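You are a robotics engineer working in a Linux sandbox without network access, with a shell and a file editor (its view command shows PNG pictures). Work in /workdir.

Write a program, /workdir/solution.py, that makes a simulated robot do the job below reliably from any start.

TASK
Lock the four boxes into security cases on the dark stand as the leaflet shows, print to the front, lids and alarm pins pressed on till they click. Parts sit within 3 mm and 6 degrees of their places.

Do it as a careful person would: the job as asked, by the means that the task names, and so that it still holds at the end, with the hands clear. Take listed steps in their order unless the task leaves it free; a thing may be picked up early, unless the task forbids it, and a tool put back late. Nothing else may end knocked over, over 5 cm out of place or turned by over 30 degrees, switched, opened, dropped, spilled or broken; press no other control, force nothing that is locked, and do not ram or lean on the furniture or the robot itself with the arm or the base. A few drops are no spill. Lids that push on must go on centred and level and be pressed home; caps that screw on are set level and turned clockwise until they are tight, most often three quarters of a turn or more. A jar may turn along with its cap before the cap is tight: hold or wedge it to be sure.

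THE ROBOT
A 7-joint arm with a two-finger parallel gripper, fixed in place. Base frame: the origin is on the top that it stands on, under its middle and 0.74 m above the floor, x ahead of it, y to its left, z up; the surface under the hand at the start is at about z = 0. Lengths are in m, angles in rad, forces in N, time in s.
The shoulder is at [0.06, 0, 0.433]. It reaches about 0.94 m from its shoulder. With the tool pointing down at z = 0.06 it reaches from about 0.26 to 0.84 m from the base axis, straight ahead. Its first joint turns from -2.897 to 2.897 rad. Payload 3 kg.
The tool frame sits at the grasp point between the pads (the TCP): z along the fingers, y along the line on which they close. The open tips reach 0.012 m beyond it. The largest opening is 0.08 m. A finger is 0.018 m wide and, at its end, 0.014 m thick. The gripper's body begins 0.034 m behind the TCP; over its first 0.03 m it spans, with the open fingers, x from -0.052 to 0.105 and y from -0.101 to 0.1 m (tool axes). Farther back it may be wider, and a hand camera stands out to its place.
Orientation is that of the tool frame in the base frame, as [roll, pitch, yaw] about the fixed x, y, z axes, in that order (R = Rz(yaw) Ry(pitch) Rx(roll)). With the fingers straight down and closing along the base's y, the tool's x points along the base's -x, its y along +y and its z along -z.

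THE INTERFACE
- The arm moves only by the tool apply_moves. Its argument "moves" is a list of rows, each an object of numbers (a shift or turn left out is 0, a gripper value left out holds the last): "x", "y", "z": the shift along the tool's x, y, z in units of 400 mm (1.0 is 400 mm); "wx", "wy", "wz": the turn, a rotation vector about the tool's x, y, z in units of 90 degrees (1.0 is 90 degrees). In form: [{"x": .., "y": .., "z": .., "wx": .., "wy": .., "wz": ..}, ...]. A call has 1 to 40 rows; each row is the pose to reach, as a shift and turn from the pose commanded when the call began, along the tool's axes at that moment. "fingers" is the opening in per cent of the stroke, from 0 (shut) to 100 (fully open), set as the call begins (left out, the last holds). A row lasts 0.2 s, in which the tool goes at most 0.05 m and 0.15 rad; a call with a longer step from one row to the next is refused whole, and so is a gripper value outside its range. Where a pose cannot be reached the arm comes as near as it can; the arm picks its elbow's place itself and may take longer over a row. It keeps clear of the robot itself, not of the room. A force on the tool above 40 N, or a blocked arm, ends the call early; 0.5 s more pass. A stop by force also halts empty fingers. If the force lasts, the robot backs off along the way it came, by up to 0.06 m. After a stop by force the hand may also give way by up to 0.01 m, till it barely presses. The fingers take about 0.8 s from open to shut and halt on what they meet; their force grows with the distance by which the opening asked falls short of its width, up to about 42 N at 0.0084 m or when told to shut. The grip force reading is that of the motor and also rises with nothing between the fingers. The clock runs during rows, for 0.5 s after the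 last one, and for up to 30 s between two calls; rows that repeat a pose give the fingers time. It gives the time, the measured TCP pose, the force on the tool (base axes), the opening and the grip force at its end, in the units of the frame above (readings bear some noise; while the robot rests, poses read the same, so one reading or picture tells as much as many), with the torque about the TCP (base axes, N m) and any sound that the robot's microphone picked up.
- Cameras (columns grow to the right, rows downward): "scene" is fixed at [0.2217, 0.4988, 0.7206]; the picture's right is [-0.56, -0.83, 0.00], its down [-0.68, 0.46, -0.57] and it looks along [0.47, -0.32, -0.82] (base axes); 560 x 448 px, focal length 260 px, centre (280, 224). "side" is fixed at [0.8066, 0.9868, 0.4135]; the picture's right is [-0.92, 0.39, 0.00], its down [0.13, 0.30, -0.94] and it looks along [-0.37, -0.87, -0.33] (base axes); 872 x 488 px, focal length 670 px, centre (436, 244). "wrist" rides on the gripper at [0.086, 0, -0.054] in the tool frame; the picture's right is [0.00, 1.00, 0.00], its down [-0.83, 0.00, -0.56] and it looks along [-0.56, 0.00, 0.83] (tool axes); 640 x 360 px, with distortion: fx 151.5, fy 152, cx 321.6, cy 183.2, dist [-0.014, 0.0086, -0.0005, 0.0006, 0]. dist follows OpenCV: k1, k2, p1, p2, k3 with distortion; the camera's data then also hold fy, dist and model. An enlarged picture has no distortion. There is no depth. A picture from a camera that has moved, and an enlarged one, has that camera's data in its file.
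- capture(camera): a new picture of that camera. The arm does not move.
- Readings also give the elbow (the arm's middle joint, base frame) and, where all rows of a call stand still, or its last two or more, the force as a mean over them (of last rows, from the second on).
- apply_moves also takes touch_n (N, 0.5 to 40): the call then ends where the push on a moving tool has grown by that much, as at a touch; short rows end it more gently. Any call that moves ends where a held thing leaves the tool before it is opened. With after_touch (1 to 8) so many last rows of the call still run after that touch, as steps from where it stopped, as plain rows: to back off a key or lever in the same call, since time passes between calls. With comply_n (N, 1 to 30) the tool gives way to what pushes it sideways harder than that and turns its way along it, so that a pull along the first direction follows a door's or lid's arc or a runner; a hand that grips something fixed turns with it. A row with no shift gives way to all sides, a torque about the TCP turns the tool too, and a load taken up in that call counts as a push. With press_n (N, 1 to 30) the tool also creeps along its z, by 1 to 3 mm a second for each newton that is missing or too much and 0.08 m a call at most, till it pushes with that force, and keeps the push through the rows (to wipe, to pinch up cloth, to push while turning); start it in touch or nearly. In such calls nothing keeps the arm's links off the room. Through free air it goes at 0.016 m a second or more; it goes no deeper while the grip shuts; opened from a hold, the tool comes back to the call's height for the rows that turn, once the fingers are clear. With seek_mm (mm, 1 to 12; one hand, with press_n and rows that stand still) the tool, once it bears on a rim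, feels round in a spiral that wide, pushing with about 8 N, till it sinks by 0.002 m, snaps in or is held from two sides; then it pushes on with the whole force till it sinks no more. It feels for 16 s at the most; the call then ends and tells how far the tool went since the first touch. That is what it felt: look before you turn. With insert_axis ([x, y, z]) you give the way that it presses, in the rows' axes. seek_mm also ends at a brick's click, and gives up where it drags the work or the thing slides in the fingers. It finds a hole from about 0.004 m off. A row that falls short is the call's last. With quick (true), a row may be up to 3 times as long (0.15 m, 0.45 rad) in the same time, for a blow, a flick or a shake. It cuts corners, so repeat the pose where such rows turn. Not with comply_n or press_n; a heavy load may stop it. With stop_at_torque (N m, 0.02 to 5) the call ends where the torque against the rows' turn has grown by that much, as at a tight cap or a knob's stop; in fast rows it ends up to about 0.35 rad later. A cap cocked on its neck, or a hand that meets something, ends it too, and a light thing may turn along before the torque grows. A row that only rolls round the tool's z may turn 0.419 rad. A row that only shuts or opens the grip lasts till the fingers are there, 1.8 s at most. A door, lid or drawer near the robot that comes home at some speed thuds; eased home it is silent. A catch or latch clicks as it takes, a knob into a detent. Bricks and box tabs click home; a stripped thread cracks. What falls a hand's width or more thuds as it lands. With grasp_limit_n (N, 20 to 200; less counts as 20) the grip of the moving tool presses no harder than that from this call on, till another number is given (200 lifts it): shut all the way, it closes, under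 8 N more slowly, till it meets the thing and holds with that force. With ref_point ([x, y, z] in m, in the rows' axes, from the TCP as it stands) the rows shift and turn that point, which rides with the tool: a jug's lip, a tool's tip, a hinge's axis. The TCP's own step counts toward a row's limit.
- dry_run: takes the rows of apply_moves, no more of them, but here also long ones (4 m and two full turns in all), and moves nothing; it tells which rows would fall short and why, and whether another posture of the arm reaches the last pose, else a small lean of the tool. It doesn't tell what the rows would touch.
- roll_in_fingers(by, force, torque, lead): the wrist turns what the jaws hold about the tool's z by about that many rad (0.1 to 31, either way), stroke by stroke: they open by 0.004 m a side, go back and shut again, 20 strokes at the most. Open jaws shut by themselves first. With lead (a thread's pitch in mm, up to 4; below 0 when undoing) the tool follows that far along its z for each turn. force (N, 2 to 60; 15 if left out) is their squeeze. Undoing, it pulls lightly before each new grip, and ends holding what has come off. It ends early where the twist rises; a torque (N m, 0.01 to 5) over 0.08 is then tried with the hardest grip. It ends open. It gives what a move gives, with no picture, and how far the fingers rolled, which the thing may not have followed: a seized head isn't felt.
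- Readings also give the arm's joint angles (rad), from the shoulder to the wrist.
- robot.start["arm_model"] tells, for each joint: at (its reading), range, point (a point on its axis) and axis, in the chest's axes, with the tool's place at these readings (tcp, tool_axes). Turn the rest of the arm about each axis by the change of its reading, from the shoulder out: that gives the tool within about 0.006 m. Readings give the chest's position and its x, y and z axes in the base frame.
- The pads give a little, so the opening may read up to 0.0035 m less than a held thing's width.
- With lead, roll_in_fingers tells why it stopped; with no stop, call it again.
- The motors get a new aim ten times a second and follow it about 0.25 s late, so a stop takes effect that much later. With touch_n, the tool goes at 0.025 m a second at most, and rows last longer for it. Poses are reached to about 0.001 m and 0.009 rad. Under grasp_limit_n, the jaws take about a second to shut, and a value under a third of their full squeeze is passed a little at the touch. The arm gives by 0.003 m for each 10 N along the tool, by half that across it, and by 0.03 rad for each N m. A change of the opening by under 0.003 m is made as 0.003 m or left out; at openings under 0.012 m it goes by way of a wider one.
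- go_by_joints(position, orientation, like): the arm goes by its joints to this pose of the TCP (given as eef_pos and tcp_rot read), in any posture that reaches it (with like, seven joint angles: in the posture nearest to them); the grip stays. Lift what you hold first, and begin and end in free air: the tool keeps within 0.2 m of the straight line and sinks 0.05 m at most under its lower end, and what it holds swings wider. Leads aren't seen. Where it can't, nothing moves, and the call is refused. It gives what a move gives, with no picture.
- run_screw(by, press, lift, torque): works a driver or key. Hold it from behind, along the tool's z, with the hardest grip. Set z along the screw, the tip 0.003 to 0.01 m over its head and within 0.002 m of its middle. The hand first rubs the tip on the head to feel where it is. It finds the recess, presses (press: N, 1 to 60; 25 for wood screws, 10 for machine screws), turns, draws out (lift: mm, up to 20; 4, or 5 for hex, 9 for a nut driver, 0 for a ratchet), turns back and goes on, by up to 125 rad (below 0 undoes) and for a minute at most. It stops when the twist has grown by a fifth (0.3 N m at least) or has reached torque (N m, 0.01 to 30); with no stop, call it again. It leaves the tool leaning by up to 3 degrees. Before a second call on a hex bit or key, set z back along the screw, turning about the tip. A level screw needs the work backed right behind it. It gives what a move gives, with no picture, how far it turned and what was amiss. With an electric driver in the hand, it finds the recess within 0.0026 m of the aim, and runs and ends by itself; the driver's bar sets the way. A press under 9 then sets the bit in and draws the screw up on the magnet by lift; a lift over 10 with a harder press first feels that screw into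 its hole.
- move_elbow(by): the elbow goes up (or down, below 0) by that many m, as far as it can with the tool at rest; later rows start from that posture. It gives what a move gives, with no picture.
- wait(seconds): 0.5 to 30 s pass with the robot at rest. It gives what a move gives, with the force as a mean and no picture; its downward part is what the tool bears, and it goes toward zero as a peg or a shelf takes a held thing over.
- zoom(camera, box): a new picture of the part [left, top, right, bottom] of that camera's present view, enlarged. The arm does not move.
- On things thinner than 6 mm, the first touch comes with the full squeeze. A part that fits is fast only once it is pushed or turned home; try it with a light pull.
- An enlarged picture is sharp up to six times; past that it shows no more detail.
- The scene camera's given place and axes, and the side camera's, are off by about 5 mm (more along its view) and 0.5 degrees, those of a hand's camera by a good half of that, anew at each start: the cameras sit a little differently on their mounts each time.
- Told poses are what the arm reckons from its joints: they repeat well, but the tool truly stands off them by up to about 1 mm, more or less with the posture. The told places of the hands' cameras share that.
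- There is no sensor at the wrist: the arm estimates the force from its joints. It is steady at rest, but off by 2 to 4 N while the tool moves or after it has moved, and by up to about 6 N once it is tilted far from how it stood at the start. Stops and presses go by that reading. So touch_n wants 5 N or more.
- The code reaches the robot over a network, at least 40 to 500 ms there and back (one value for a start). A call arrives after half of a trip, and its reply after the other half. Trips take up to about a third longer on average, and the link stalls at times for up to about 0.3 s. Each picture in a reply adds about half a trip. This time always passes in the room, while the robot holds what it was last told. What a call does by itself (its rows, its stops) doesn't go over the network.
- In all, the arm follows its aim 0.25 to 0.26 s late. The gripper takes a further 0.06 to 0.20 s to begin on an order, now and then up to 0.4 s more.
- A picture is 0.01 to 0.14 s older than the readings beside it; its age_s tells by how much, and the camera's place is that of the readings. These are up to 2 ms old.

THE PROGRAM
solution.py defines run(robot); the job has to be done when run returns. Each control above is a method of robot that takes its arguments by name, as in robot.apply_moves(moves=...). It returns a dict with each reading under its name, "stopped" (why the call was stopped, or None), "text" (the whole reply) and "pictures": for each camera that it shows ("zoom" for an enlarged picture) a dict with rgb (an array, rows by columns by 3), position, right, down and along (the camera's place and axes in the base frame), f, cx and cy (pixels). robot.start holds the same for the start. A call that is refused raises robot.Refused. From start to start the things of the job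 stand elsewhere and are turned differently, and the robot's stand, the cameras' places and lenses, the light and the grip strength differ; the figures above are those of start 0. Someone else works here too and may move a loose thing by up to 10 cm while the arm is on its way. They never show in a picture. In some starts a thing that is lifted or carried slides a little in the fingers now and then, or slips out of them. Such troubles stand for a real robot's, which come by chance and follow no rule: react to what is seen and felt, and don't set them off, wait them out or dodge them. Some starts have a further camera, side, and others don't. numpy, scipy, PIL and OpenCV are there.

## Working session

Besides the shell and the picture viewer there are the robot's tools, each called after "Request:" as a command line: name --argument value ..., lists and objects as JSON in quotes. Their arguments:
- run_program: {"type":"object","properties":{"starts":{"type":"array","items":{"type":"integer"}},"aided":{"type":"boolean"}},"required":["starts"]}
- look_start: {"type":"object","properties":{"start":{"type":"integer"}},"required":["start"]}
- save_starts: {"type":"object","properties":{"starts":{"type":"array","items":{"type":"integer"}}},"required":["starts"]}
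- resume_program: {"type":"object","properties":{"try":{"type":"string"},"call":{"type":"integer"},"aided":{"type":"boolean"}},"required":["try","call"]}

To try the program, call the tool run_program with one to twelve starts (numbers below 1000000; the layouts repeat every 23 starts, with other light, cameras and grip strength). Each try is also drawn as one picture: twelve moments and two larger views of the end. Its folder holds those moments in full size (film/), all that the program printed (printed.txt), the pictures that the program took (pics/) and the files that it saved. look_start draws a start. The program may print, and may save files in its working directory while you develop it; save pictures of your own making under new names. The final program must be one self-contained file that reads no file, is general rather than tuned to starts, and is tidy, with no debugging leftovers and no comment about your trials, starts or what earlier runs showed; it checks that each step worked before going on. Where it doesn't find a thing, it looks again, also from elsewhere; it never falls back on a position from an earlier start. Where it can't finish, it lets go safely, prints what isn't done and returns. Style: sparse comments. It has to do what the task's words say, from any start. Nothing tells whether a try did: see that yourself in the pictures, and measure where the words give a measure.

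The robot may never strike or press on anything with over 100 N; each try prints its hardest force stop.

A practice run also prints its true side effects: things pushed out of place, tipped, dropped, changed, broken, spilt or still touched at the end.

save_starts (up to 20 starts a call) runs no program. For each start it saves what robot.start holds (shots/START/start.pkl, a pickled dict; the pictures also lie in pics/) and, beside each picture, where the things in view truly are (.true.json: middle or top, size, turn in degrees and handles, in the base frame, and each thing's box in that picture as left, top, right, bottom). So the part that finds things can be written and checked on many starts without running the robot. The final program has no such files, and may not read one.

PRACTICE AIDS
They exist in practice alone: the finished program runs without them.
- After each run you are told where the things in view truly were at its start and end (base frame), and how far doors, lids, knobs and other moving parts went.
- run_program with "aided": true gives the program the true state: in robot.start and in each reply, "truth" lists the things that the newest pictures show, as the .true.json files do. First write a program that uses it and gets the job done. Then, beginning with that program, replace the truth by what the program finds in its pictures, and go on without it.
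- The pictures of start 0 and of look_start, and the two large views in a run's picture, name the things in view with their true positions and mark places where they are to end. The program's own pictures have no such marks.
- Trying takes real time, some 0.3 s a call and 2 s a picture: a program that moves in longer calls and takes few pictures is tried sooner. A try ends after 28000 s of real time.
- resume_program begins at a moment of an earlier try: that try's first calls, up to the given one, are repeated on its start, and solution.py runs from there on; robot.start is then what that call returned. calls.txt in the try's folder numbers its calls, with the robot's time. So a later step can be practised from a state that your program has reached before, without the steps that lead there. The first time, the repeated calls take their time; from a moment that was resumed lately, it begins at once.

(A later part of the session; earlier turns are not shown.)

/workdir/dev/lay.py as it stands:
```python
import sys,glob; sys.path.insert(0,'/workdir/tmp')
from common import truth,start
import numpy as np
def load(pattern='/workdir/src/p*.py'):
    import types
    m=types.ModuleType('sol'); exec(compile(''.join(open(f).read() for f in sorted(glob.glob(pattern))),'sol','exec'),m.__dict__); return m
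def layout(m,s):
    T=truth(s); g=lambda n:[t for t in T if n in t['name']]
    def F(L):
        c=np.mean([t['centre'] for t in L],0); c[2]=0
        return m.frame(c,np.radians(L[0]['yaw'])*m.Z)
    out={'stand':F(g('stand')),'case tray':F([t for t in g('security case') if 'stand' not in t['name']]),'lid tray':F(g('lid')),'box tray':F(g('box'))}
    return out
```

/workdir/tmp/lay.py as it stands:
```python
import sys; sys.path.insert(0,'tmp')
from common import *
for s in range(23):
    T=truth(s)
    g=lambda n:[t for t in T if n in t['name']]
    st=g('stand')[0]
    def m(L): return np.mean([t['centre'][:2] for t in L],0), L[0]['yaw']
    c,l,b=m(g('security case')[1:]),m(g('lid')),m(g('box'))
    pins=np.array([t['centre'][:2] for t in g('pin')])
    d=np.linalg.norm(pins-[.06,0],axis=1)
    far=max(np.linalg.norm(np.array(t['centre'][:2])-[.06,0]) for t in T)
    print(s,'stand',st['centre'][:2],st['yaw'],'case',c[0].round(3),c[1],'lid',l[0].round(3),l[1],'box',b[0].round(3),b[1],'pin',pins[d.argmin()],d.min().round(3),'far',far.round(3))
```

```bash
cd /workdir && cat src/p9_job.py
```

```text
# ---------------------------------------------------------------- the job

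HOVER, LIFT, PATIENCE = .04, .07, 12
ORDER = (CASES['wide'], CASES['tall'], BOXES['tall'], BOXES['wide'], LIDS['wide'], LIDS['tall'], PIN)
NUDGES = ((0, 0), (.0015, 0), (-.0015, 0), (.003, 0), (-.003, 0), (0, .0012), (0, -.0012))


class Step:
    """Where a part is to go: its pose in its seat (or on the table), and how deep it goes in.

    A final step is one that the leaflet shows; the others only set a part down for a while.
    """

    def __init__(self, kind, seat, spot, depth=0, final=False):
        self.kind, self.seat, self.spot, self.depth, self.final = kind, seat, spot, depth, final
        self.press = final and kind in (PIN, *LIDS.values())
        # The fingers do not fit into a case, so a box slides the last of its way.
        self.slide = .0225 if final and kind in BOXES.values() else 0
        self.entry = depth - self.slide

    def home(self):
        return self.seat.T @ self.spot if self.seat else self.spot

    def release(self):
        return raised(self.home(), self.slide)

    def guides(self, part):
        """Whether the part has gone in far enough to fall into place."""
        D = inv(self.home()) @ part.T
        return self.final and np.linalg.norm(D[:2, 3]) < .004 and D[2, 3] < self.depth - .004

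    def holds(self, part):
        """Whether the part is in this place, or lacks only the last push."""
        D = inv(self.home()) @ part.T
        return (np.linalg.norm(D[:2, 3]) < .004 and abs(D[2, 3]) < (self.depth + .002 if self.press else .005 if self.slide else .0035)
                and np.arccos(min(D[2, 2], 1)) < (.14 if self.press else .06) and (self.kind is PIN or abs(yaw_of(D)) < .1))


class Plan:
    """The cheapest grip for taking a part to a step, given the ratings of all grips at both ends."""

    def __init__(self, part, step, grips, take, put, skew=np.eye(4)):
        total = grips.cost + take[0] + put[0] + .1 * np.fmax(np.abs(take[2] - put[2]).max(1) - 1.5, 0)
        total += sum(np.abs(grips.T - T)[:, :3, :3].max((1, 2)) < .2 for T in part.bad_grips)
        g = total.argmin()
        self.choice = grips.T[g]
        self.part, self.step, self.cost, self.width, self.opening = part, step, total[g], grips.width[g], grips.opening[g]
        self.grip, self.q_take, self.q_put = inv(part.T) @ take[1][g], take[2][g], put[2][g]
        self.tightness = put[0][g] if np.isfinite(self.cost) else -1
        self.held = inv(take[1][g]) @ skew @ part.T
        self.spin = inv(step.release()) @ put[1][g] @ self.held


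class Planner:
    """Decides which part goes where next, and by which grip."""

    def __init__(self, scene):
        self.scene, self.grips = scene, {kind: Grips.holding(kind) for kind in ORDER}

    def loose(self, kind):
        return [t for t in self.scene.known() if t.kind is kind and not t.fitted and t.troubles < PATIENCE]

    def steps(self, kind):
        """The places for the parts of a kind, as far as the steps before them are done."""
        def fitted(wanted):
            return [t for t in self.scene.things if t.kind is wanted and t.fitted]

        if kind is PIN:
            return [Step(kind, lid, frame((a + HOLE_OUT, 0, CAP)), SHANK, True) for size, (a, _, _) in HALVES.items() for lid in fitted(LIDS[size])]
        size = kind.name.split()[0]
        if kind is CASES[size]:
            return [Step(kind, self.scene.stand, frame((x, ROWS[size], POCKET_FLOOR)), STAND_TOP - POCKET_FLOOR, True) for x in COLUMNS]
        if kind is BOXES[size]:
            return [Step(kind, case, frame(FLOOR * Z), HALVES[size][2] - FLOOR, True) for case in fitted(CASES[size])]
        return [Step(kind, box.seat, frame(HALVES[size][2] * Z), PLUG, True) for box in fitted(BOXES[size])]

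    def open_steps(self, kind):
        placed = [t.T for t in self.scene.things if t.kind is kind and t.fitted]
        return [s for s in self.steps(kind) if all(apart(T, s.home())[0] > .03 for T in placed)]

    def plans(self, parts, steps, most):
        grips, scene = self.grips[steps[0].kind], self.scene
        takes = [grips.rate(p.T, LIFT, scene.room(p), most) for p in parts]
        room = scene.room(*[p for p in parts if p.stray])
        puts = [grips.rate(s.release(), max(s.entry + .025, HOVER), room, most) for s in steps]
        return [[Plan(p, s, grips, take, put) for p, take in zip(parts, takes)] for s, put in zip(steps, puts)]

    def share_out(self, parts, steps):
        """Pairs parts with like steps, and gives the plan for the tightest place, which is best done first."""
        n = min(len(parts), len(steps))
        pairings = [list(zip(rows, columns)) for rows in itertools.combinations(range(len(steps)), n)
                    for columns in itertools.permutations(range(len(parts)), n)]
        for most in (.4, 1.4, np.inf):
            table = self.plans(parts, steps, most)
            best = min(([table[i][j] for i, j in pairs] for pairs in pairings), key=lambda plans: sum(min(p.cost, 100) ** 2 for p in plans))
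            if max(p.cost for p in best) < most + .4:
                break
        return max(best, key=lambda p: p.tightness)

    def choose(self, steps):
        """The next move toward these like steps. Parts that have strayed come first, by way of the table if need be."""
        kind, stand = steps[0].kind, self.scene.stand
        for part in (p for other in ORDER if other is not kind for p in self.loose(other) if p.stray):
            if Blocks.of((-.14, .14, -.085, .085, 0, .2)).at(stand.T).gap(part.kind.hull.at(part.T)) < 0:
                return self.regrasp(part)
        parts = self.loose(kind)
        if stray := next((p for p in parts if p.stray), None):
            plan = self.share_out([stray], steps)
            return plan if plan.cost < 2.5 else self.regrasp(stray, steps, plan)
        if kind is CASES['tall'] and (plan := self.make_way(steps)):
            return plan
        plan = self.share_out(parts, steps)
        return plan if np.isfinite(plan.cost) else self.regrasp(min(parts, key=lambda p: p.troubles), steps)

    def pockets(self, part):
        """The free places for a part in its tray."""
        scene, kind = self.scene, part.kind
        steps = [Step(kind, tray, frame(spot), SHANK if kind is PIN else .012)
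                 for tray in scene.trays.values() for other, spot in tray.kind.parts if other is kind]
        return [s for s in steps if kind.hull.at(raised(s.home(), s.depth)).gap(scene.room(part, s.seat)) > .002]

    def perches(self, part, up):
        """Places to set a part down with that side up: on the table, or a pin in its rack."""
        scene, kind, steps = self.scene, part.kind, []
        if kind is PIN and up[2] > .5:
            return self.pockets(part)
        for spot, yaw in itertools.product(scene.free_spots(), np.arange(8) * np.pi / 4):
            T = frame(turn=(yaw + yaw_of(scene.stand.T)) * Z) @ upright(up)
            corners = kind.hull.at(T).corners()
            T[:3, 3] = spot - np.r_[(corners.min(0) + corners.max(0))[:2] / 2, corners[:, 2].min()]
            steps.append(Step(kind, None, T))
        standing = Blocks.join([MOUNT] + [t.kind.hull.at(t.T) for t in scene.known(part)])
        return [s for s in steps if kind.hull.at(s.home()).gap(standing) > .012]

    def reach_for(self, part, room):
        """Rates the grips on a part. One that lies too far out is gripped askew, and turns as the fingers shut."""
        middle = part.middle()
        for angle in (0, .08, .16, .24):
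            skew = frame(middle + .03 * angle * Z, angle * unit(np.cross(middle - SHOULDER, Z))) @ frame(-middle)
            take = self.grips[part.kind].rate(skew @ part.T, LIFT, room, np.inf)
            if np.isfinite(take[0]).any():
                break
        return take, skew

    def regrasp(self, part, steps=(), direct=None):
        """A plan that sets a part down so that it is easier to take to these steps, unless the direct plan is as good."""
        kind, grips, room = part.kind, self.grips[part.kind], self.scene.room(part)
        take, skew = self.reach_for(part, room)
        options = [(direct.cost, direct)] if direct else []
        # Last of all, a part that cannot be turned where it lies is taken to an easier place as it is.
        present = max(np.r_[np.eye(3), -np.eye(3)], key=lambda up: up @ part.T[2, :3])
        for rank, up in enumerate([*kind.rests] + [present] * all(rest @ present < .5 for rest in kind.rests)):
            plans = [Plan(part, s, grips, take, grips.rate(s.home(), s.depth + HOVER, room, np.inf, take[0], 50), skew)
                     for s in self.perches(part, up)]
            for plan in sorted((p for p in plans if np.isfinite(p.cost)), key=lambda p: p.cost)[:4]:
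                later = Thing(kind, plan.step.home())
                later.stray = True
                onward = min((row[0].cost for row in self.imagine([part], [later], steps, 4)), default=0) if steps else 0
                options.append((.5 + plan.cost + min(onward, 6 + rank) + rank, plan))
            if any(cost < 3 + rank for cost, _ in options):
                break
        cost, plan = min(options, key=lambda o: o[0], default=(np.inf, None))
        if not np.isfinite(cost):
            part.troubles += 3
            raise Trouble(f'no grip on the {kind.name}')
        return plan

    def imagine(self, gone, come, steps, most):
        """The plans for the first thing that would come, were the others there too and some things gone."""
        things = self.scene.things
        self.scene.things = [t for t in things if t not in gone] + come
        table = self.plans(come[:1], steps, most)
        self.scene.things = things
        return table

    def make_way(self, blockers):
        """Sets aside, on the emptied side of the case tray, the wide lids that the tall cases would leave no room to take."""
        scene, kind = self.scene, LIDS['wide']
        tray, cases = scene.trays['case tray'], [t for t in scene.things if t.kind is blockers[0].kind and not t.fitted]
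        steps = [Step(kind, t, frame(HALVES['wide'][2] * Z), PLUG, True) for t in scene.things if t.kind is CASES['wide'] and t.fitted]
        spots = [Step(kind, tray, frame((x, -.035, .016 + PLUG), yaw * Z)) for x in (.1, .04, -.02, -.08) for yaw in (np.pi / 2, -np.pi / 2)]

        def later(lid, T, most):
            come = [Thing(kind, T)] + [Thing(b.kind, b.home()) for b in blockers]
            return max((row[0].cost for row in self.imagine([lid] + cases, come, steps, most)), default=0)

        for lid in self.loose(kind):
            if lid.seat is not tray and later(lid, lid.T, .8) > .8:
                free = [s for s in spots if kind.hull.at(s.home()).gap(scene.room(lid, tray)) > .005]
                for most in (.6, np.inf) if free else ():
                    for plan in sorted((row[0] for row in self.plans([lid], free, most)), key=lambda p: p.cost):
                        if plan.cost < most and later(lid, plan.step.home(), most) < most:
                            return plan
                if lid.stray:
                    return self.regrasp(lid, steps)
        return None

    def pull_out(self):
        """If a pin's place is too near the robot's trunk for the hand, a plan that slides the empty stand out a little."""
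        scene, stand = self.scene, self.scene.stand
        holes = np.array([(x + HALVES[size][0] + HOLE_OUT, y, 0) for size, y in ROWS.items() for x in COLUMNS])

        def lack(T):
            return (.155 - np.linalg.norm((place(T, holes) - SHOULDER)[..., :2], axis=-1).min(-1)).clip(0)

        if lack(stand.T) < .012 or stand.troubles > 2 or len(scene.family(stand)) > 1:
            return None
        x, y, turn = np.reshape(np.meshgrid(*[np.linspace(-1, 1, 11)] * 3), (3, -1, 1))
        goals = stand.T @ frame(.03 * (x * X + y * Y), .15 * turn * Z)
        gaps = STAND.hull.at(goals).gap(Blocks.join([t.kind.hull.at(t.T) for t in scene.known(stand)]))
        cost = 300 * lack(goals) + squeeze(gaps, .005, .015) + np.where(x * x + y * y < 1.3, x * x + y * y + turn * turn, np.inf)[:, 0] / 2
        grips, step = Grips.sliding(), Step(STAND, None, goals[cost.argmin()])
        plan = Plan(stand, step, grips, *[grips.rate(T, HOVER, scene.room(stand), np.inf) for T in (stand.T, step.home())])
        return plan if np.isfinite(cost.min() + plan.cost) else None

    def way_down(self, plan, held, q, back):
        """A plan that sets down the part that is in the hand, or puts it back into its tray."""
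        part, room = plan.part, self.scene.room(plan.part)
        grip = Grips(part.kind, [(inv(held), plan.width, 0)], .012)
        take = np.zeros(1), [part.T @ inv(held)], q[None]
        for steps in [self.pockets(part)] * back + [self.perches(part, up) for up in part.kind.rests]:
            plans = [Plan(part, s, grip, take, grip.rate(s.home(), s.depth + HOVER, room, np.inf)) for s in steps]
            if plans and np.isfinite((best := min(plans, key=lambda p: p.cost)).cost):
                return best
        raise Trouble(f'no place to set the {part.kind.name} down')


class Job:
    def __init__(self, robot):
        self.arm = Arm(robot)
        self.scene = Scene(robot, self.arm)
        self.planner = Planner(self.scene)
        self.plan = self.held = None
        self.doubt, self.moved, self.snags = False, False, 0

    def approach(self, part, grip, q, opening):
        """Takes the hand over a part and looks at it once more; gives the tool's pose at the part."""
        arm, scene = self.arm, self.scene
        arm.travel(part.T @ grip, q, HOVER, scene.room())
        if apart(arm.T, part.T @ grip)[0] > HOVER + .05:
            arm.glide(raised(part.T @ grip, HOVER + .02), opening)
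        if arm.width < opening - .003:
            arm.grip(opening)
        if not scene.find(scene.look_at(part), part, SHIFTED):
            raise Moved(f'the {part.kind.name} is not where it was')
        return part.T @ grip

    def grasp(self, plan):
        """Shuts the fingers on a thing; false, with the hand drawn back, if they miss it."""
        arm, part = self.arm, plan.part
        tool = self.approach(part, plan.grip, plan.q_take, plan.opening)
        way = unit(Z - tool[2, 1] * tool[:3, 1])
        arm.glide(frame((.02 + .01 * part.stray) * way) @ tool, plan.opening)
        if abs(arm.width - plan.opening) > .003:
            arm.grip(plan.opening)
        if arm.feel(tool, .005, 9) or apart(arm.T, tool)[0] < .0025:
            arm.grip(0)
            if -.004 < arm.width - plan.width < .003:
                return True
            arm.grip(plan.opening)
        arm.rise(.03, way)
        return False

    def pick(self, plan):
        if not self.grasp(plan):
            self.scene.lose(plan.part)
            raise Trouble(f'the fingers missed the {plan.part.kind.name}')
        self.held, self.arm.least_width = plan.held, max(plan.width - .006, plan.width / 3)
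        plan.part.seat, self.snags = None, 0

    def slide(self, plan):
        """Draws the stand over the table; where it ends is seen afterwards."""
        arm, stand = self.arm, plan.part
        self.plan, self.doubt = plan, True
        stand.troubles += 1
        if self.grasp(plan):
            if arm.follow(steady(arm.aim, plan.step.home() @ plan.grip, .0015)):
                stand.T = plan.step.home()
            arm.grip(plan.opening)

    def sight_in(self, plan, trust):
        """Sees how the part lies in the fingers and where its seat is; gives the tool's pose that joins them."""
        arm, scene, part, step = self.arm, self.scene, plan.part, plan.step
        part.T = arm.T @ self.held
        view = scene.look(np.concatenate([place(part.T, part.kind.edges), place(step.home(), part.kind.edges)]), .02)
        if not scene.find_held(view, part, trust) and step.final:
            raise Trouble(f'the {part.kind.name} is not seen in the fingers')
        self.held = inv(arm.T) @ part.T
        if step.seat and not scene.align([view], step.seat.root()):
            raise Moved(f'the {step.seat.root().kind.name} is not where it was')
        if step.seat and step.seat.kind.zones:
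            scene.find(view, step.seat, SEATED)
        return step.release() @ plan.spin @ inv(self.held)

    def press(self, tool, clicks):
        """Pushes harder and harder, by aiming beyond the tool's pose at home, till one more click is heard."""
        arm = self.arm
        for beyond in (.005, .0075, .0105):
            if arm.clicks > clicks or not arm.follow(steady(arm.aim, raised(tool, -beyond), .003)):
                break
        arm.follow(steady(arm.aim, raised(tool, .001), .005))

    def lower(self, tool, step):
        """Lowers the held part into its seat, short of the last push; false if it catches at the mouth."""
        arm, entry = self.arm, step.entry
        above, inside = raised(tool, entry + .004), raised(tool, entry - .004 if entry else -.002)
        arm.glide(raised(tool, entry + .016))
        load = arm.force[2]
        free = arm.follow(steady(arm.aim, above, .005) + steady(above, inside, .002), touch_n=8)
        free = free and not (step.slide and arm.force[2] > load + 3.5)
        if free and entry > PLUG:
            free = arm.feel(raised(tool, .002 * step.press), .005, 16 if step.press else 10)
        # A part that is well in is not pulled back, for it could take its seat along.
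        return free or not entry or entry - (arm.T - tool)[2, 3] > min(.45 * entry, .015)

    def put(self, plan):
        arm, scene, part, step = self.arm, self.scene, plan.part, plan.step
        entry, tool = step.entry, step.release() @ plan.spin @ inv(self.held)
        arm.travel(tool, plan.q_put, entry + .02, scene.room(part), part.kind.hull.at(self.held))
        if apart(arm.T, tool)[0] > entry + .045:
            arm.glide(raised(tool, entry + .025))
        clicks = arm.clicks
        for along, across in NUDGES:
            tool = self.sight_in(plan, 0 if along or across else .05)
            tool[:3, 3] += along * unit(np.cross(tool[:3, 1], Z)) + across * tool[:3, 1]
            if self.lower(tool, step):
                break
            arm.glide(raised(tool, entry + .02))
        else:
            raise Trouble(f'the {part.kind.name} does not go in')
        if step.press and apart(arm.T, tool)[0] < .006:
            self.press(tool, clicks)
        arm.grip(plan.opening)
        part.T, part.seat, part.stray, self.held = step.home(), step.seat, step.home()[2, 2] < .9, None
        part.fitted = step.press and arm.clicks > clicks
        arm.rise(HOVER)
        if not (part.fitted or step.press and part.kind is PIN):
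            self.check(part, step)

    def check(self, part, step):
        """Looks whether the part that was let go is in its place."""
        scene, view = self.scene, self.scene.look_at(part)
        if not (any(scene.find(view, part, spread) and step.holds(part) for spread in (SNUG, PLACED)) if step.final else scene.find(view, part)):
            scene.lose(part)
            raise Trouble(f'the {part.kind.name} did not end in its place')
        if step.final and not step.press:
            part.T, part.fitted = step.home(), True

    def push_home(self, part, step):
        """Presses a lid or pin that lies in its place with the shut fingertips."""
        arm, pushes = self.arm, Grips.pressing(part.kind)
        part.T = step.home()
        rating = pushes.rate(part.T, HOVER, self.scene.room(part), np.inf)
        self.plan = plan = Plan(part, step, pushes, rating, rating)
        if not np.isfinite(plan.cost):
            raise Trouble(f'no room to press the {part.kind.name}')
        arm.grip(0)
        arm.travel(part.T @ plan.grip, plan.q_take, HOVER, self.scene.room())
        tool, clicks = part.T @ plan.grip, arm.clicks
        arm.glide(raised(tool, step.depth + .004))
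        if arm.feel(raised(tool, .002), .003, 16) or apart(arm.T, tool)[0] < .005:
            self.press(tool, clicks)
        arm.rise(HOVER)
        if arm.clicks == clicks:
            raise Trouble(f'the {part.kind.name} does not click')

    def set_down(self):
        """Frees the hand: at a fit place if that works, else by letting go at the first touch below."""
        self.snags += 1
        if self.snags > 2:
            return self.let_go()
        # When the stand has moved, a place that seemed free on the table may not be.
        self.plan = self.planner.way_down(self.plan, self.held, self.arm.q, self.moved and self.plan.step.final)
        self.put(self.plan)

    def let_go(self):
        arm, part = self.arm, self.plan.part
        arm.feel(raised(arm.aim, -arm.aim[2, 3]), .005, 6)
        arm.grip(self.plan.opening)
        part.T, self.held = arm.T @ self.held, None
        self.scene.lose(part)

    def advance(self):
        """Does the next thing; false when nothing is left that can be done."""
        scene, planner = self.scene, self.planner
        if self.held is not None:
            self.set_down()
        elif lost := next((t for t in scene.things if t.lost and t.troubles < PATIENCE), None):
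            if not scene.track_down(lost):
                lost.troubles += 4
                print(f'the {lost.kind.name} is not found')
        elif self.doubt:
            self.doubt = False
            scene.review(scene.go_aloft())
        elif plan := planner.pull_out():
            self.slide(plan)
        elif steps := next((s for kind in ORDER if planner.loose(kind) and (s := planner.open_steps(kind))), None):
            for part, step in itertools.product(planner.loose(steps[0].kind), steps):
                if step.holds(part):
                    if step.press:
                        self.push_home(part, step)
                    part.T, part.seat, part.fitted, part.stray = step.home(), step.seat, True, False
                    return True
            self.plan = planner.choose(steps)
            self.plan.part.troubles += not self.plan.step.final
            self.pick(self.plan)
            self.put(self.plan)
        else:
            return False
        return True

    def recover(self, trouble):
        """Takes stock after a step that did not work."""
        arm, least = self.arm, self.arm.least_width
        arm.least_width, self.doubt, self.moved = -1, True, isinstance(trouble, Moved)
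        arm.follow([arm.aim])
        slipped = self.held is not None and arm.width <= least
        if self.plan:
            self.plan.part.troubles += 1
            self.plan.part.bad_grips += [self.plan.choice] * (not slipped)
        if self.held is not None:
            self.plan.part.T, arm.least_width = arm.T @ self.held, -1 if slipped else least
        if slipped:
            part, step, self.held = self.plan.part, self.plan.step, None
            if step.guides(part):
                part.T, part.seat = step.home(), step.seat
            else:
                self.scene.lose(part)

    def work(self):
        self.scene.survey()
        for _ in range(150):
            try:
                if not self.advance():
                    return
            except Trouble as trouble:
                print(trouble)
                self.recover(trouble)

    def stand_clear(self):
        """Lets go of anything still held, as low down as it can, and takes the hand up."""
        self.arm.least_width = -1
        if self.held is not None:
            self.let_go()
        self.arm.rise(.1)

    def undone(self):
        counts = {kind.name: (4 if kind is PIN else 2) - sum(t.kind is kind and t.fitted for t in self.scene.things) for kind in ORDER}
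        return ', '.join(f'{count} x {name}' for name, count in counts.items() if count)


def run(robot):
    job = Job(robot)
    for stage in (job.work, job.stand_clear):
        try:
            stage()
        except (Trouble, robot.Refused) as trouble:
            print(trouble)
    print(f'Not in place: {job.undone()}.' if job.undone() else 'All four boxes are locked in their cases.')
```

```bash
cd /workdir && grep -n "PRINT\|HUNT\|^pick" runs/035_start71/log.txt | tail -60; cat dev/main.py; cat dev/sum.sh
```

```text
1058:  HUNT [239, 240, 241] tall case 0.43 at [ 374. -333.   39.] up [ 0.97  0.24 -0.01] ceil 0.118 cpu 79
1061:  HUNT [239, 240, 241, 244, 245] tall case 0.39 at [ 366. -323.   35.] up [ 1.  0. -0.] ceil 0.025 cpu 32
1077:  HUNT [246, 247, 248] tall case 0.47 at [ 236. -477.   66.] up [-0.36  0.93  0.03] ceil 0.045 cpu 43
1080:  HUNT [246, 247, 248, 249, 250] tall case 0.21 at [ 217. -494.   68.] up [-0.92 -0.4  -0.  ] ceil 0.051 cpu 34
1081:  HUNT [246, 247, 248] tall case 0.47 at [ 236. -477.   66.] up [-0.36  0.93  0.03] ceil 0.085 cpu 60
1084:  HUNT [246, 247, 248, 251, 252] tall case 0.20 at [ 217. -494.   68.] up [-0.91 -0.4  -0.01] ceil 0.051 cpu 35
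1098:  HUNT [253, 254, 255] tall case 0.57 at [ 274. -535.   80.] up [ 0.02  0.54 -0.84] ceil 0.045 cpu 37
1103:  HUNT [253, 254, 255, 256, 257] tall case 0.48 at [ 268. -534.   81.] up [-0.    0.56 -0.83] ceil 0.041 cpu 31
1113:  HUNT [258, 259, 260] tall case 0.53 at [ 246. -161.  102.] up [0.16 0.18 0.97] ceil 0.045 cpu 38
1116:  HUNT [258, 259, 260, 261, 262] tall case 0.50 at [ 201. -182.   21.] up [ 0.   -1.   -0.02] ceil 0.060 cpu 31
1117:  HUNT [258, 259, 260] tall case 0.53 at [ 246. -161.  102.] up [0.16 0.18 0.97] ceil 0.118 cpu 71
1120:  HUNT [258, 259, 260, 263, 264] tall case 0.51 at [ 201. -182.   21.] up [ 0.01 -1.   -0.01] ceil 0.060 cpu 29
1136:  HUNT [265, 266, 267] tall case 0.33 at [ 494. -466.   44.] up [0.91 0.36 0.22] ceil 0.045 cpu 37
1137:  HUNT [265, 266, 267] tall case 0.33 at [ 491. -477.   41.] up [0.91 0.37 0.21] ceil 0.118 cpu 74
1150:  HUNT [268, 269, 270] tall case 0.40 at [ 321. -452.   52.] up [ 0.2  -0.95 -0.22] ceil 0.045 cpu 39
1153:  HUNT [268, 269, 270, 271, 272] tall case 0.26 at [ 345. -488.   53.] up [-0.53 -0.79 -0.3 ] ceil 0.032 cpu 32
1166:  HUNT [273, 274, 275] tall case 0.34 at [ 530. -517.   96.] up [-0.02 -0.6   0.8 ] ceil 0.045 cpu 37
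1179:  HUNT [276, 277, 278] tall case 0.01 at [ 785. -226.   62.] up [-0.13  0.32 -0.94] ceil 0.045 cpu 35
1180:  HUNT [276, 277, 278] tall case 0.37 at [ 750. -186.   51.] up [0.02 1.   0.05] ceil 0.097 cpu 63
1223:pick tall case cost 1.24 tcp [ -2. -22.  49.] x [-0.01 -0.06 -1.  ] ASIDE up [ 0. -1.  0.] at [-117. -535.   20.]
1227:PRINT the tall case is not where it was
1265:pick tall case cost 1.70 tcp [ -2. -22.  63.] x [-0.01 -0.1   0.99] ASIDE up [ 0. -1.  0.] at [-115. -372.   20.]
1268:PRINT the tall case is not where it was
1306:pick tall case cost 1.82 tcp [ -3. -26.  35.] x [-0.07 -0.5  -0.86] ASIDE up [ 0. -1.  0.] at [-126. -395.   20.]
1310:PRINT the tall case is not where it was
1349:pick wide box cost 1.02 tcp [-0.  0. 60.] x [ 0.   -0.88  0.47]
1369:pick wide box cost 0.70 tcp [ 7.  0. 57.] x [ 1. -0. -0.]
1395:pick wide lid cost 0.07 tcp [-0.  0. 15.] x [ 0.99 -0.    0.12]
1419:pick wide lid cost 0.02 tcp [ 0.  0. 14.] x [ 1. -0. -0.]
1443:pick tall lid cost 0.27 tcp [-16.   0.  16.] x [ 0.93 -0.    0.36]
1448:PRINT the tall lid is not where it was
1482:pick tall lid cost 0.65 tcp [11. -0. 14.] x [ 0. -1. -0.]
1504:pick pin cost 0.75 tcp [ 0.  0. 17.] x [ 0.48 -0.66  0.57]
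1516:PRINT the part slipped out of the fingers
1531:  HUNT [348, 349, 350] pin 0.35 at [ 122. -175.   42.] up [-0.03  0.05  1.  ] ceil 0.045 cpu 6
1532:  HUNT [348, 349, 350] pin 0.35 at [ 122. -175.   42.] up [-0.03  0.05  1.  ] ceil 0.099 cpu 8
1548:  HUNT [351, 352, 353] pin 0.37 at [ 124. -178.   38.] up [-0.03 -0.03 -1.  ] ceil 0.045 cpu 6
1549:  HUNT [351, 352, 353] pin 0.37 at [ 124. -178.   38.] up [-0.03 -0.03 -1.  ] ceil 0.098 cpu 7
1560:  HUNT [354, 355, 356] pin 0.71 at [ 112. -211.   78.] up [ 0.09 -0.26  0.96] ceil 0.045 cpu 5
1563:  HUNT [354, 355, 356, 357, 358] pin 0.69 at [ 122. -182.   43.] up [ 0.03 -0.   -1.  ] ceil 0.054 cpu 4
1595:pick pin cost 2.06 tcp [  0.   0. -38.] x [-0.25 -0.77 -0.59] ASIDE up [ 0.  0. -1.] at [422. -17.  15.]
1599:PRINT the pin is not where it was
1645:pick pin cost 2.08 tcp [ -0.  -0. -38.] x [-0.25 -0.77 -0.59] ASIDE up [ 0.  0. -1.] at [423. -37.  16.]
1648:PRINT the pin is not where it was
1697:pick pin cost 3.08 tcp [  0.  -0. -38.] x [-0.25 -0.77 -0.59] ASIDE up [ 0.  0. -1.] at [423. -37.  16.]
1700:PRINT the pin is not where it was
1746:pick pin cost 3.08 tcp [  0.   0. -38.] x [-0.25 -0.77 -0.59] ASIDE up [ 0.  0. -1.] at [423. -37.  15.]
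1749:PRINT the pin is not where it was
1795:pick pin cost 4.08 tcp [  0.   0. -38.] x [-0.25 -0.77 -0.59] ASIDE up [ 0.  0. -1.] at [423. -37.  16.]
1798:PRINT the pin is not where it was
1846:pick pin cost 4.08 tcp [  0.  -0. -38.] x [-0.25 -0.77 -0.59] ASIDE up [ 0.  0. -1.] at [423. -37.  15.]
1849:PRINT the pin is not where it was
1896:pick pin cost 0.81 tcp [-0.  0. 17.] x [-0.   -0.82  0.57]
1920:PRINT no grip on the pin
1963:pick pin cost 1.41 tcp [ 1. -2. 24.] x [ 0.51 -0.72  0.47] ASIDE up [0. 0. 1.] at [  72. -180.   37.]
1984:pick pin cost 0.80 tcp [ 0.  0. 17.] x [-0.   -0.82  0.57]
2009:PRINT no grip on the pin
2051:PRINT no grip on the pin
2079:PRINT no grip on the pin
2122:PRINT Not in place: 1 x tall case, 1 x tall box, 1 x tall lid, 2 x pin.
_run = run
def run(robot):
    try: _run(_Robot(robot))
    finally:
        import resource; _log('peak MB', resource.getrusage(resource.RUSAGE_SELF).ru_maxrss // 1024, resource.getrlimit(resource.RLIMIT_AS))
        _log('correction', _d(np.eye(4), _JOB[-1].scene.correction))
        _pk.dump(_REC, open('rec.pkl', 'wb')); _pk.dump(_STATES, open('states.pkl', 'wb'))
#!/bin/bash
# sum.sh RUN : events only
for r in "$@"; do echo "=== $r"; grep -n 'PRINT\|HUNT\|EXTRA\|REFUSED\|^pick\|^regrasp\|^push_home\|^search_round\|^review\|^correction' /workdir/runs/$r/log.txt | sed "s/'stops so far[^']*',\? \?//; s/'hardest press[^']*',\? \?//" | grep -v "EXTRA None \['heard: snap',\? \?\]\|EXTRA None \[\]" | sed 's/; commanded pose is now the measured one//; s/ tcp \[.*\] x \[[^]]*\]//' | cut -c1-${W:-150} | head -${N:-70}; done
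```

```bash
cd /workdir && sed -n '1560,1660p' runs/035_start71/log.txt | cut -c1-220; cat dev/view.py; ls runs/035_start71 | head -20
```

```text
  HUNT [354, 355, 356] pin 0.71 at [ 112. -211.   78.] up [ 0.09 -0.26  0.96] ceil 0.045 cpu 5
  #885 t3912 swing [ 112. -300.  270.] [-1.  -0.1 -0.4  2.6  0.   1.2  0.1] dq 0.01 w0.0
  #887 t3919 swing [ 112. -270.  201.] [-1.5 -0.1  0.1  2.8  0.1  0.8 -3.1] dq 0.2 w0.0
  HUNT [354, 355, 356, 357, 358] pin 0.69 at [ 122. -182.   43.] up [ 0.03 -0.   -1.  ] ceil 0.054 cpu 4
  (search_round cpu 21.1)
== advance after call 888
  #889 t3925 n2 z202.7   [ 0.1  0.8 -0.4 -3.  -1.5 -0.9] F [0. 2. 0.] w0.0
review 
  #890 t3930 swing [ 422. -199.  383.] [-0.6 -0.5  0.1  2.8 -0.2  0.6 -2.4] dq 0.03 w0.0
  see[359] stand 0.77 [  2.   -0.3  -1.9  -6.8   7.5 -56.9] f522 [ 409.4 -208.8   -1.9] -169.9
  see[359] stand 0.26 [ 1.6 -8.9  0.9  1.2  2.6 64.7] f522 [ 394.2 -215.7    0.9] -177.8
  see[359] wide case 0.64 [ 1.9  0.9 -0.1 -0.3  0.3  4.6] f522 [ 471.5 -157.     7.9] -170.3
  see[359] wide case 0.71 [ 0.4  0.7 -0.  -0.2  0.1  3.3] f522 [ 349.  -179.8    7.9] -170.1
  see[359] tall case 0.86 [-0.9  1.2  0.1 -0.5 -0.4 -6.4] f522 [ 486.6 -236.6    8.1] -169.2
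  see[360] leaflet 0.98 [-1.8  1.6 -1.5 -2.6 -1.  29.2] f299 [ 345.9 -480.8   -1.5] 177.7
  see[360] leaflet 0.39 [  5.1   2.1   0.2   0.2   0.  -21.1] f299 [ 326.7 -499.9    0.2] 164.5
  see[360] leaflet 0.45 [ -9.9   3.7  -0.4  -0.1   1.2 -61.8] f299 [ 306.6 -493.1   -0.4] -173.8
  see[361] box tray 0.54 [  1.9  -0.4  -1.6  -1.6   3.4 -62.7] f503 [ 151.6 -280.    -1.6] 179.8
  see[361] box tray 0.23 [-7.1 -6.6 -1.1  1.3  1.2 70. ] f503 [ 145.8 -291.2   -1.1] 172.4
  see[362] box tray 0.60 [-1.1 -0.1  1.2 -1.2 -0.3 31. ] f311 [ 148.7 -279.9    1.2] -179.4
  see[362] box tray 0.41 [  7.4  -6.6   0.5   0.2   0.8 -63.6] f311 [ 155.3 -282.6    0.5] -174.9
  see[362] box tray 0.22 [-9.1 -6.7 -1.6  0.9  0.9 60.4] f311 [ 145.8 -291.1   -1.6] 172.3
  see[363] pin 0.87 [ 2.4 -2.4  0.   0.   0.  -0. ] f505 [ 223.9 -176.4   36.7] -179.4
  see[363] pin 0.85 [ 2.4 -1.4  0.   0.   0.  -0. ] f505 [ 174.3 -176.2   36.6] -179.4
  see[363] pin 0.80 [2.1 0.4 0.  0.  0.1 0. ] f505 [  76.3 -175.6   36.6] -179.4
  see[364] tall box 0.51 [ -3.6   3.    0.    0.4   0.1 -53.7] f602 [543.9  -6.3  -0.1] -119.0
  see[365] pin 0.67 [ 3.5  5.8 -0.3 -0.1  0.5 -0.1] f602 [ 125.  -176.1   50. ] -169.7
  see[366] case tray 0.92 [ 3.2 -3.7  0.2 -1.2  6.  27.7] f436 [ 709.2 -242.3    0.2] -174.5
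  see[367] tall case 0.57 [ 0.6 -0.2  0.6  7.3 -0.6  3.4] f603 [ 154.2 -179.4   22.8] -90.0
  see[368] lid tray 0.82 [ 2.  -1.  -2.4 -0.7 -1.2 26.1] f442 [ 411.1 -390.9   -2.4] 179.5
  see[368] tall lid 0.87 [-0.8 -1.1 -0.1 -0.   0.  -1.6] f442 [ 361.5 -430.    11.4] 179.2
  (review cpu 5.1)
== advance after call 900
regrasp pin direct inf
  (regrasp cpu 175.9)
pick pin cost 2.06 tcp [  0.   0. -38.] x [-0.25 -0.77 -0.59] ASIDE up [ 0.  0. -1.] at [422. -17.  15.]
  #902 t3968 swing [ 124. -176.  263.] [ 0.8  1.2 -1.8  2.9  0.8  1.6 -0.9] dq 0.03 w0.0
  #903 t3969 n6 z148.4 o16  [ 0.4 -0.3 -0.2 -1.2  1.9  1.2] F [ 0. -0.  0.] w15.8
  see[369] pin 0.31 [-5.2 -0.8 -0.1 -0.1  0.  -0.1] f602 [ 119.8 -176.9   49.9] -169.9
PRINT the pin is not where it was
  #905 t3970 n1 z148.4   [ 0.4 -0.1 -0.  -3.   0.9  1.2] F [-0. -0.  1.] w15.8
== advance after call 905
  #906 t3971 n3 z194.7   [ 0.   0.  -0.8 -2.2 -0.5  0. ] F [-1.  1. -0.] w15.8
review 
  #907 t3977 n6 z302.7   [ 0.1 -0.2 -0.1 -1.  -2.6  2.3] F [-0.  0. -1.] w15.8
  #909 t3981 swing [ 457. -251.  300.] [-0.2  0.1 -0.5  2.3  0.2  1.1  0.3] dq 0.02 w15.8
  see[370] stand 0.75 [ 0.7 -0.7 -1.9 -5.7  2.3 24.8] f376 [ 408.7 -212.2   -1.9] -169.9
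  see[370] wide case 0.86 [-0.3 -1.   0.   0.3 -0.  -5.1] f376 [ 472.6 -158.2    8. ] -170.9
  see[370] wide case 0.70 [-0.   0.8  0.  -0.5  0.1 -5.8] f376 [ 348.7 -183.2    7.9] -170.7
  see[370] tall case 0.59 [ 0.1  1.1  0.  -0.5  0.1 -3. ] f376 [ 484.7 -240.1    8.1] -169.1
  see[371] leaflet 0.51 [-4.5  0.3 -0.2 -0.2 -0.  22.9] f244 [ 258.7 -482.6   -0.2] 177.4
  see[371] leaflet 0.45 [ -4.8   0.3   2.6   1.2  -0.8 -53.1] f244 [ 311.  -374.     2.6] 179.9
  see[371] leaflet 0.33 [ 4.8 -0.   0.2  0.1 -0.2  1.7] f244 [ 257.5 -506.5    0.2] -173.6
  see[372] leaflet 0.52 [-4.3  0.4 -0.3 -0.2  0.  22.5] f232 [ 258.5 -482.7   -0.3] 177.3
  see[372] leaflet 0.44 [  6.4  -9.5  -1.1  -0.1   1.  -33.9] f232 [ 231.3 -492.9   -1.1] -179.0
  see[372] leaflet 0.36 [ 0.7  4.6  0.5  0.  -0.3 15.2] f232 [ 276.2 -502.2    0.5] 163.2
  see[373] box tray 0.63 [ 0.7  1.7 -2.2 -2.1  5.5 18.3] f319 [ 148.  -281.6   -2.2] -179.9
  see[373] box tray 0.37 [  6.4  -5.1   1.3   0.8  -0.4 -79.2] f319 [ 157.5 -283.9    1.3] -175.5
  see[373] box tray 0.22 [-10.6  -3.9  -2.8   0.8   1.4  68.7] f319 [ 143.8 -290.1   -2.8] 173.1
  see[373] pin 0.87 [-0.1 -0.4 -0.   0.   0.   0. ] f319 [ 224.1 -178.2   36.7] -179.9
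  see[373] pin 0.84 [-0.7 -0.5 -0.   0.   0.1  0. ] f319 [ 175.1 -177.6   36.6] -179.9
  see[373] pin 0.78 [-1.3  0.4 -0.   0.   0.  -0. ] f319 [  77.7 -177.1   36.6] -179.9
  see[374] tall box 0.26 [ 4.6  1.  -0.1  0.4  0.4 69.3] f599 [542.6 -10.8  -0.2] -115.0
  see[375] pin 0.66 [ 1.1 -1.1 -0.4  0.9 -1.4  0.1] f595 [ 126.1 -177.2   49.6] -167.7
  see[376] case tray 0.89 [ 4.4 -0.   0.7  4.1  7.4 24.6] f530 [ 708.8 -246.6    0.7] -174.6
  see[377] tall case 0.50 [-0.2 -1.2  0.1 -2.6 -1.1 -4.7] f527 [ 154.  -180.4   22.9] -90.4
  see[378] lid tray 0.80 [ -2.7   3.3   0.4   1.5  -2.9 -63.4] f509 [ 410.  -394.1    0.4] 179.3
  see[378] lid tray 0.28 [  4.1 -10.8   1.3   0.3  -0.1  70.8] f509 [ 413.4 -399.6    1.3] 172.1
  see[378] tall lid 0.82 [ 0.2  0.8  0.   0.1 -0.  -3.8] f509 [ 360.1 -433.8   11.4] 178.9
  #919 t3988 swing [621.  39. 251.] [ 0.3  0.6 -0.1  1.7 -0.1  1.4 -0.3] dq 0.02 w15.8
  see[379] leaflet 0.52 [ 6.   5.6  0.8 -0.  -0.4 13.6] f394 [ 378.5 -470.1    0.8] 176.7
  see[379] leaflet 0.99 [-1.7 10.7  1.8  0.1 -1.6 69.3] f394 [ 345.1 -471.7    1.8] 176.4
  see[379] leaflet 0.43 [  0.6   0.8   0.1   0.    1.  -42.5] f394 [ 420.2 -473.7    0.1] 176.9
  see[380] leaflet 0.44 [  1.8   3.6   0.6   0.    0.9 -42.2] f370 [ 403.  -476.5    0.6] 176.9
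  see[380] leaflet 0.99 [ 3.8 10.5  1.7  0.  -0.3 13.3] f370 [ 344.3 -471.1    1.7] 176.7
  see[380] leaflet 0.38 [  1.1   1.5   0.2   0.    0.6 -26. ] f370 [ 427.9 -478.5    0.2] -178.7
  see[381] tall box 0.54 [ 4.7 -3.5  0.   0.1  0.  82.4] f603 [538.6  -8.7  -0. ] -114.3
  #923 t3994 swing [ 509. -458.  391.] [ 0.1  0.7 -1.   1.6  0.2  1.2  1.7] dq 0.02 w15.8
  see[382] leaflet 0.88 [-11.    0.   -1.4   0.8   0.3 -27.4] f211 [ 343.9 -489.1   -1.4] 177.8
  see[382] leaflet 0.54 [ -7.8   0.5  -0.5  -1.7  -0.6 -26.6] f211 [ 308.7 -493.    -0.5] -178.7
  see[382] leaflet 0.43 [ -9.1   4.2  -0.5  -0.2  -0.5 -68.3] f211 [ 230.4 -492.    -0.5] -177.7
  (review cpu 10.3)
== advance after call 924
regrasp pin direct inf
  (regrasp cpu 171.2)
pick pin cost 2.08 tcp [ -0.  -0. -38.] x [-0.25 -0.77 -0.59] ASIDE up [ 0.  0. -1.] at [423. -37.  16.]
  #925 t4029 swing [ 125. -178.  128.] [ 0.5  1.1 -1.2  2.8  1.2  1.4 -1. ] dq 0.06 w15.8
  see[383] pin 0.22 [-5.8 -0.8 -0.   0.5 -1.7 -1. ] f602 [ 120.3 -178.    49.6] -167.2
PRINT the pin is not where it was
  #927 t4030 n1 z128.1   [-0.1 -0.  -0.2  1.3  3.3 -0.1] F [-0.  0.  0.] w15.8
== advance after call 927
  #928 t4031 n4 z194.9   [ 0.2  0.5 -0.1  2.1 -0.  -0.4] F [-1.  2. -2.] w15.8
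review 
  #929 t4036 n5 z287.9   [-0.3  0.4  0.  -0.2 -4.1 -1.2] F [-1.  1.  0.] w15.8
  #931 t4040 swing [ 456. -254.  314.] [-0.2  0.1 -0.4  2.3  0.2  1.1  0.3] dq 0.02 w15.8
  see[384] stand 0.76 [-0.6  0.1 -1.8  1.5  6.5 24.9] f395 [ 409.3 -212.2   -1.8] -170.0
  see[384] wide case 0.80 [ 0.2 -1.3  0.   0.2  0.  -2.7] f395 [ 472.7 -158.1    8. ] -170.9
  see[384] wide case 0.70 [  1.5   1.2   0.   -0.5   0.4 -12.3] f395 [ 348.  -183.7    7.9] -171.2
  see[384] tall case 0.60 [ 0.1  0.9  0.  -0.4  0.1 -2.4] f395 [ 485.3 -240.     8.1] -169.1
  see[385] leaflet 0.50 [-1.8  1.4 -0.2 -0.2 -0.  25.2] f246 [ 254.6 -482.4   -0.2] 177.3
  see[385] leaflet 0.34 [  5.4  -4.2  -0.3   0.1   0.3 -29.3] f246 [ 255.1 -501.3   -0.3] -175.5
"""view.py RUN index...  : the program's zooms with its fits"""
from lay import *; from pics import *; from show import *
m=load(); KINDS={k.name:k for k in [*m.CASES.values(),*m.BOXES.values(),*m.LIDS.values(),m.PIN,m.STAND,m.LEAFLET,*m.TRAYS]}
Zs=zooms(sys.argv[1]); R=recs(sys.argv[1]); ims=[]
for a in sys.argv[2:]:
    i=int(a.rstrip('r')); rs=[r for r in R if r['index']==i]
    v=m.View(Zs[i],rs[0]['correction'] if rs else np.eye(4))
    ims.append(label(overlay(m,v,[] if a[-1]=='r' else [(m.Kind('',r['edges'],m.Blocks(*r['solids']),rounds=r['rounds']),r['R'],m.Blocks(*r['hiders'])) for r in rs if r['score']>float(__import__('os').environ.get('TH',0))][-12:],S=1),f'{i} '+' '.join(f"{r['kind']} {r['score']:.2f}" for r in rs[-3:])))
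sheet(ims,'/workdir/tmp/a.png',2)
calls.txt
film
film.png
log.txt
pics
printed.txt
rec.pkl
solution.py
states.pkl
```

```bash
cd /workdir/dev && python3 view.py 035_start71 357r 358r 365 369 2>&1 | tail -3
```

```text
(no output)
```

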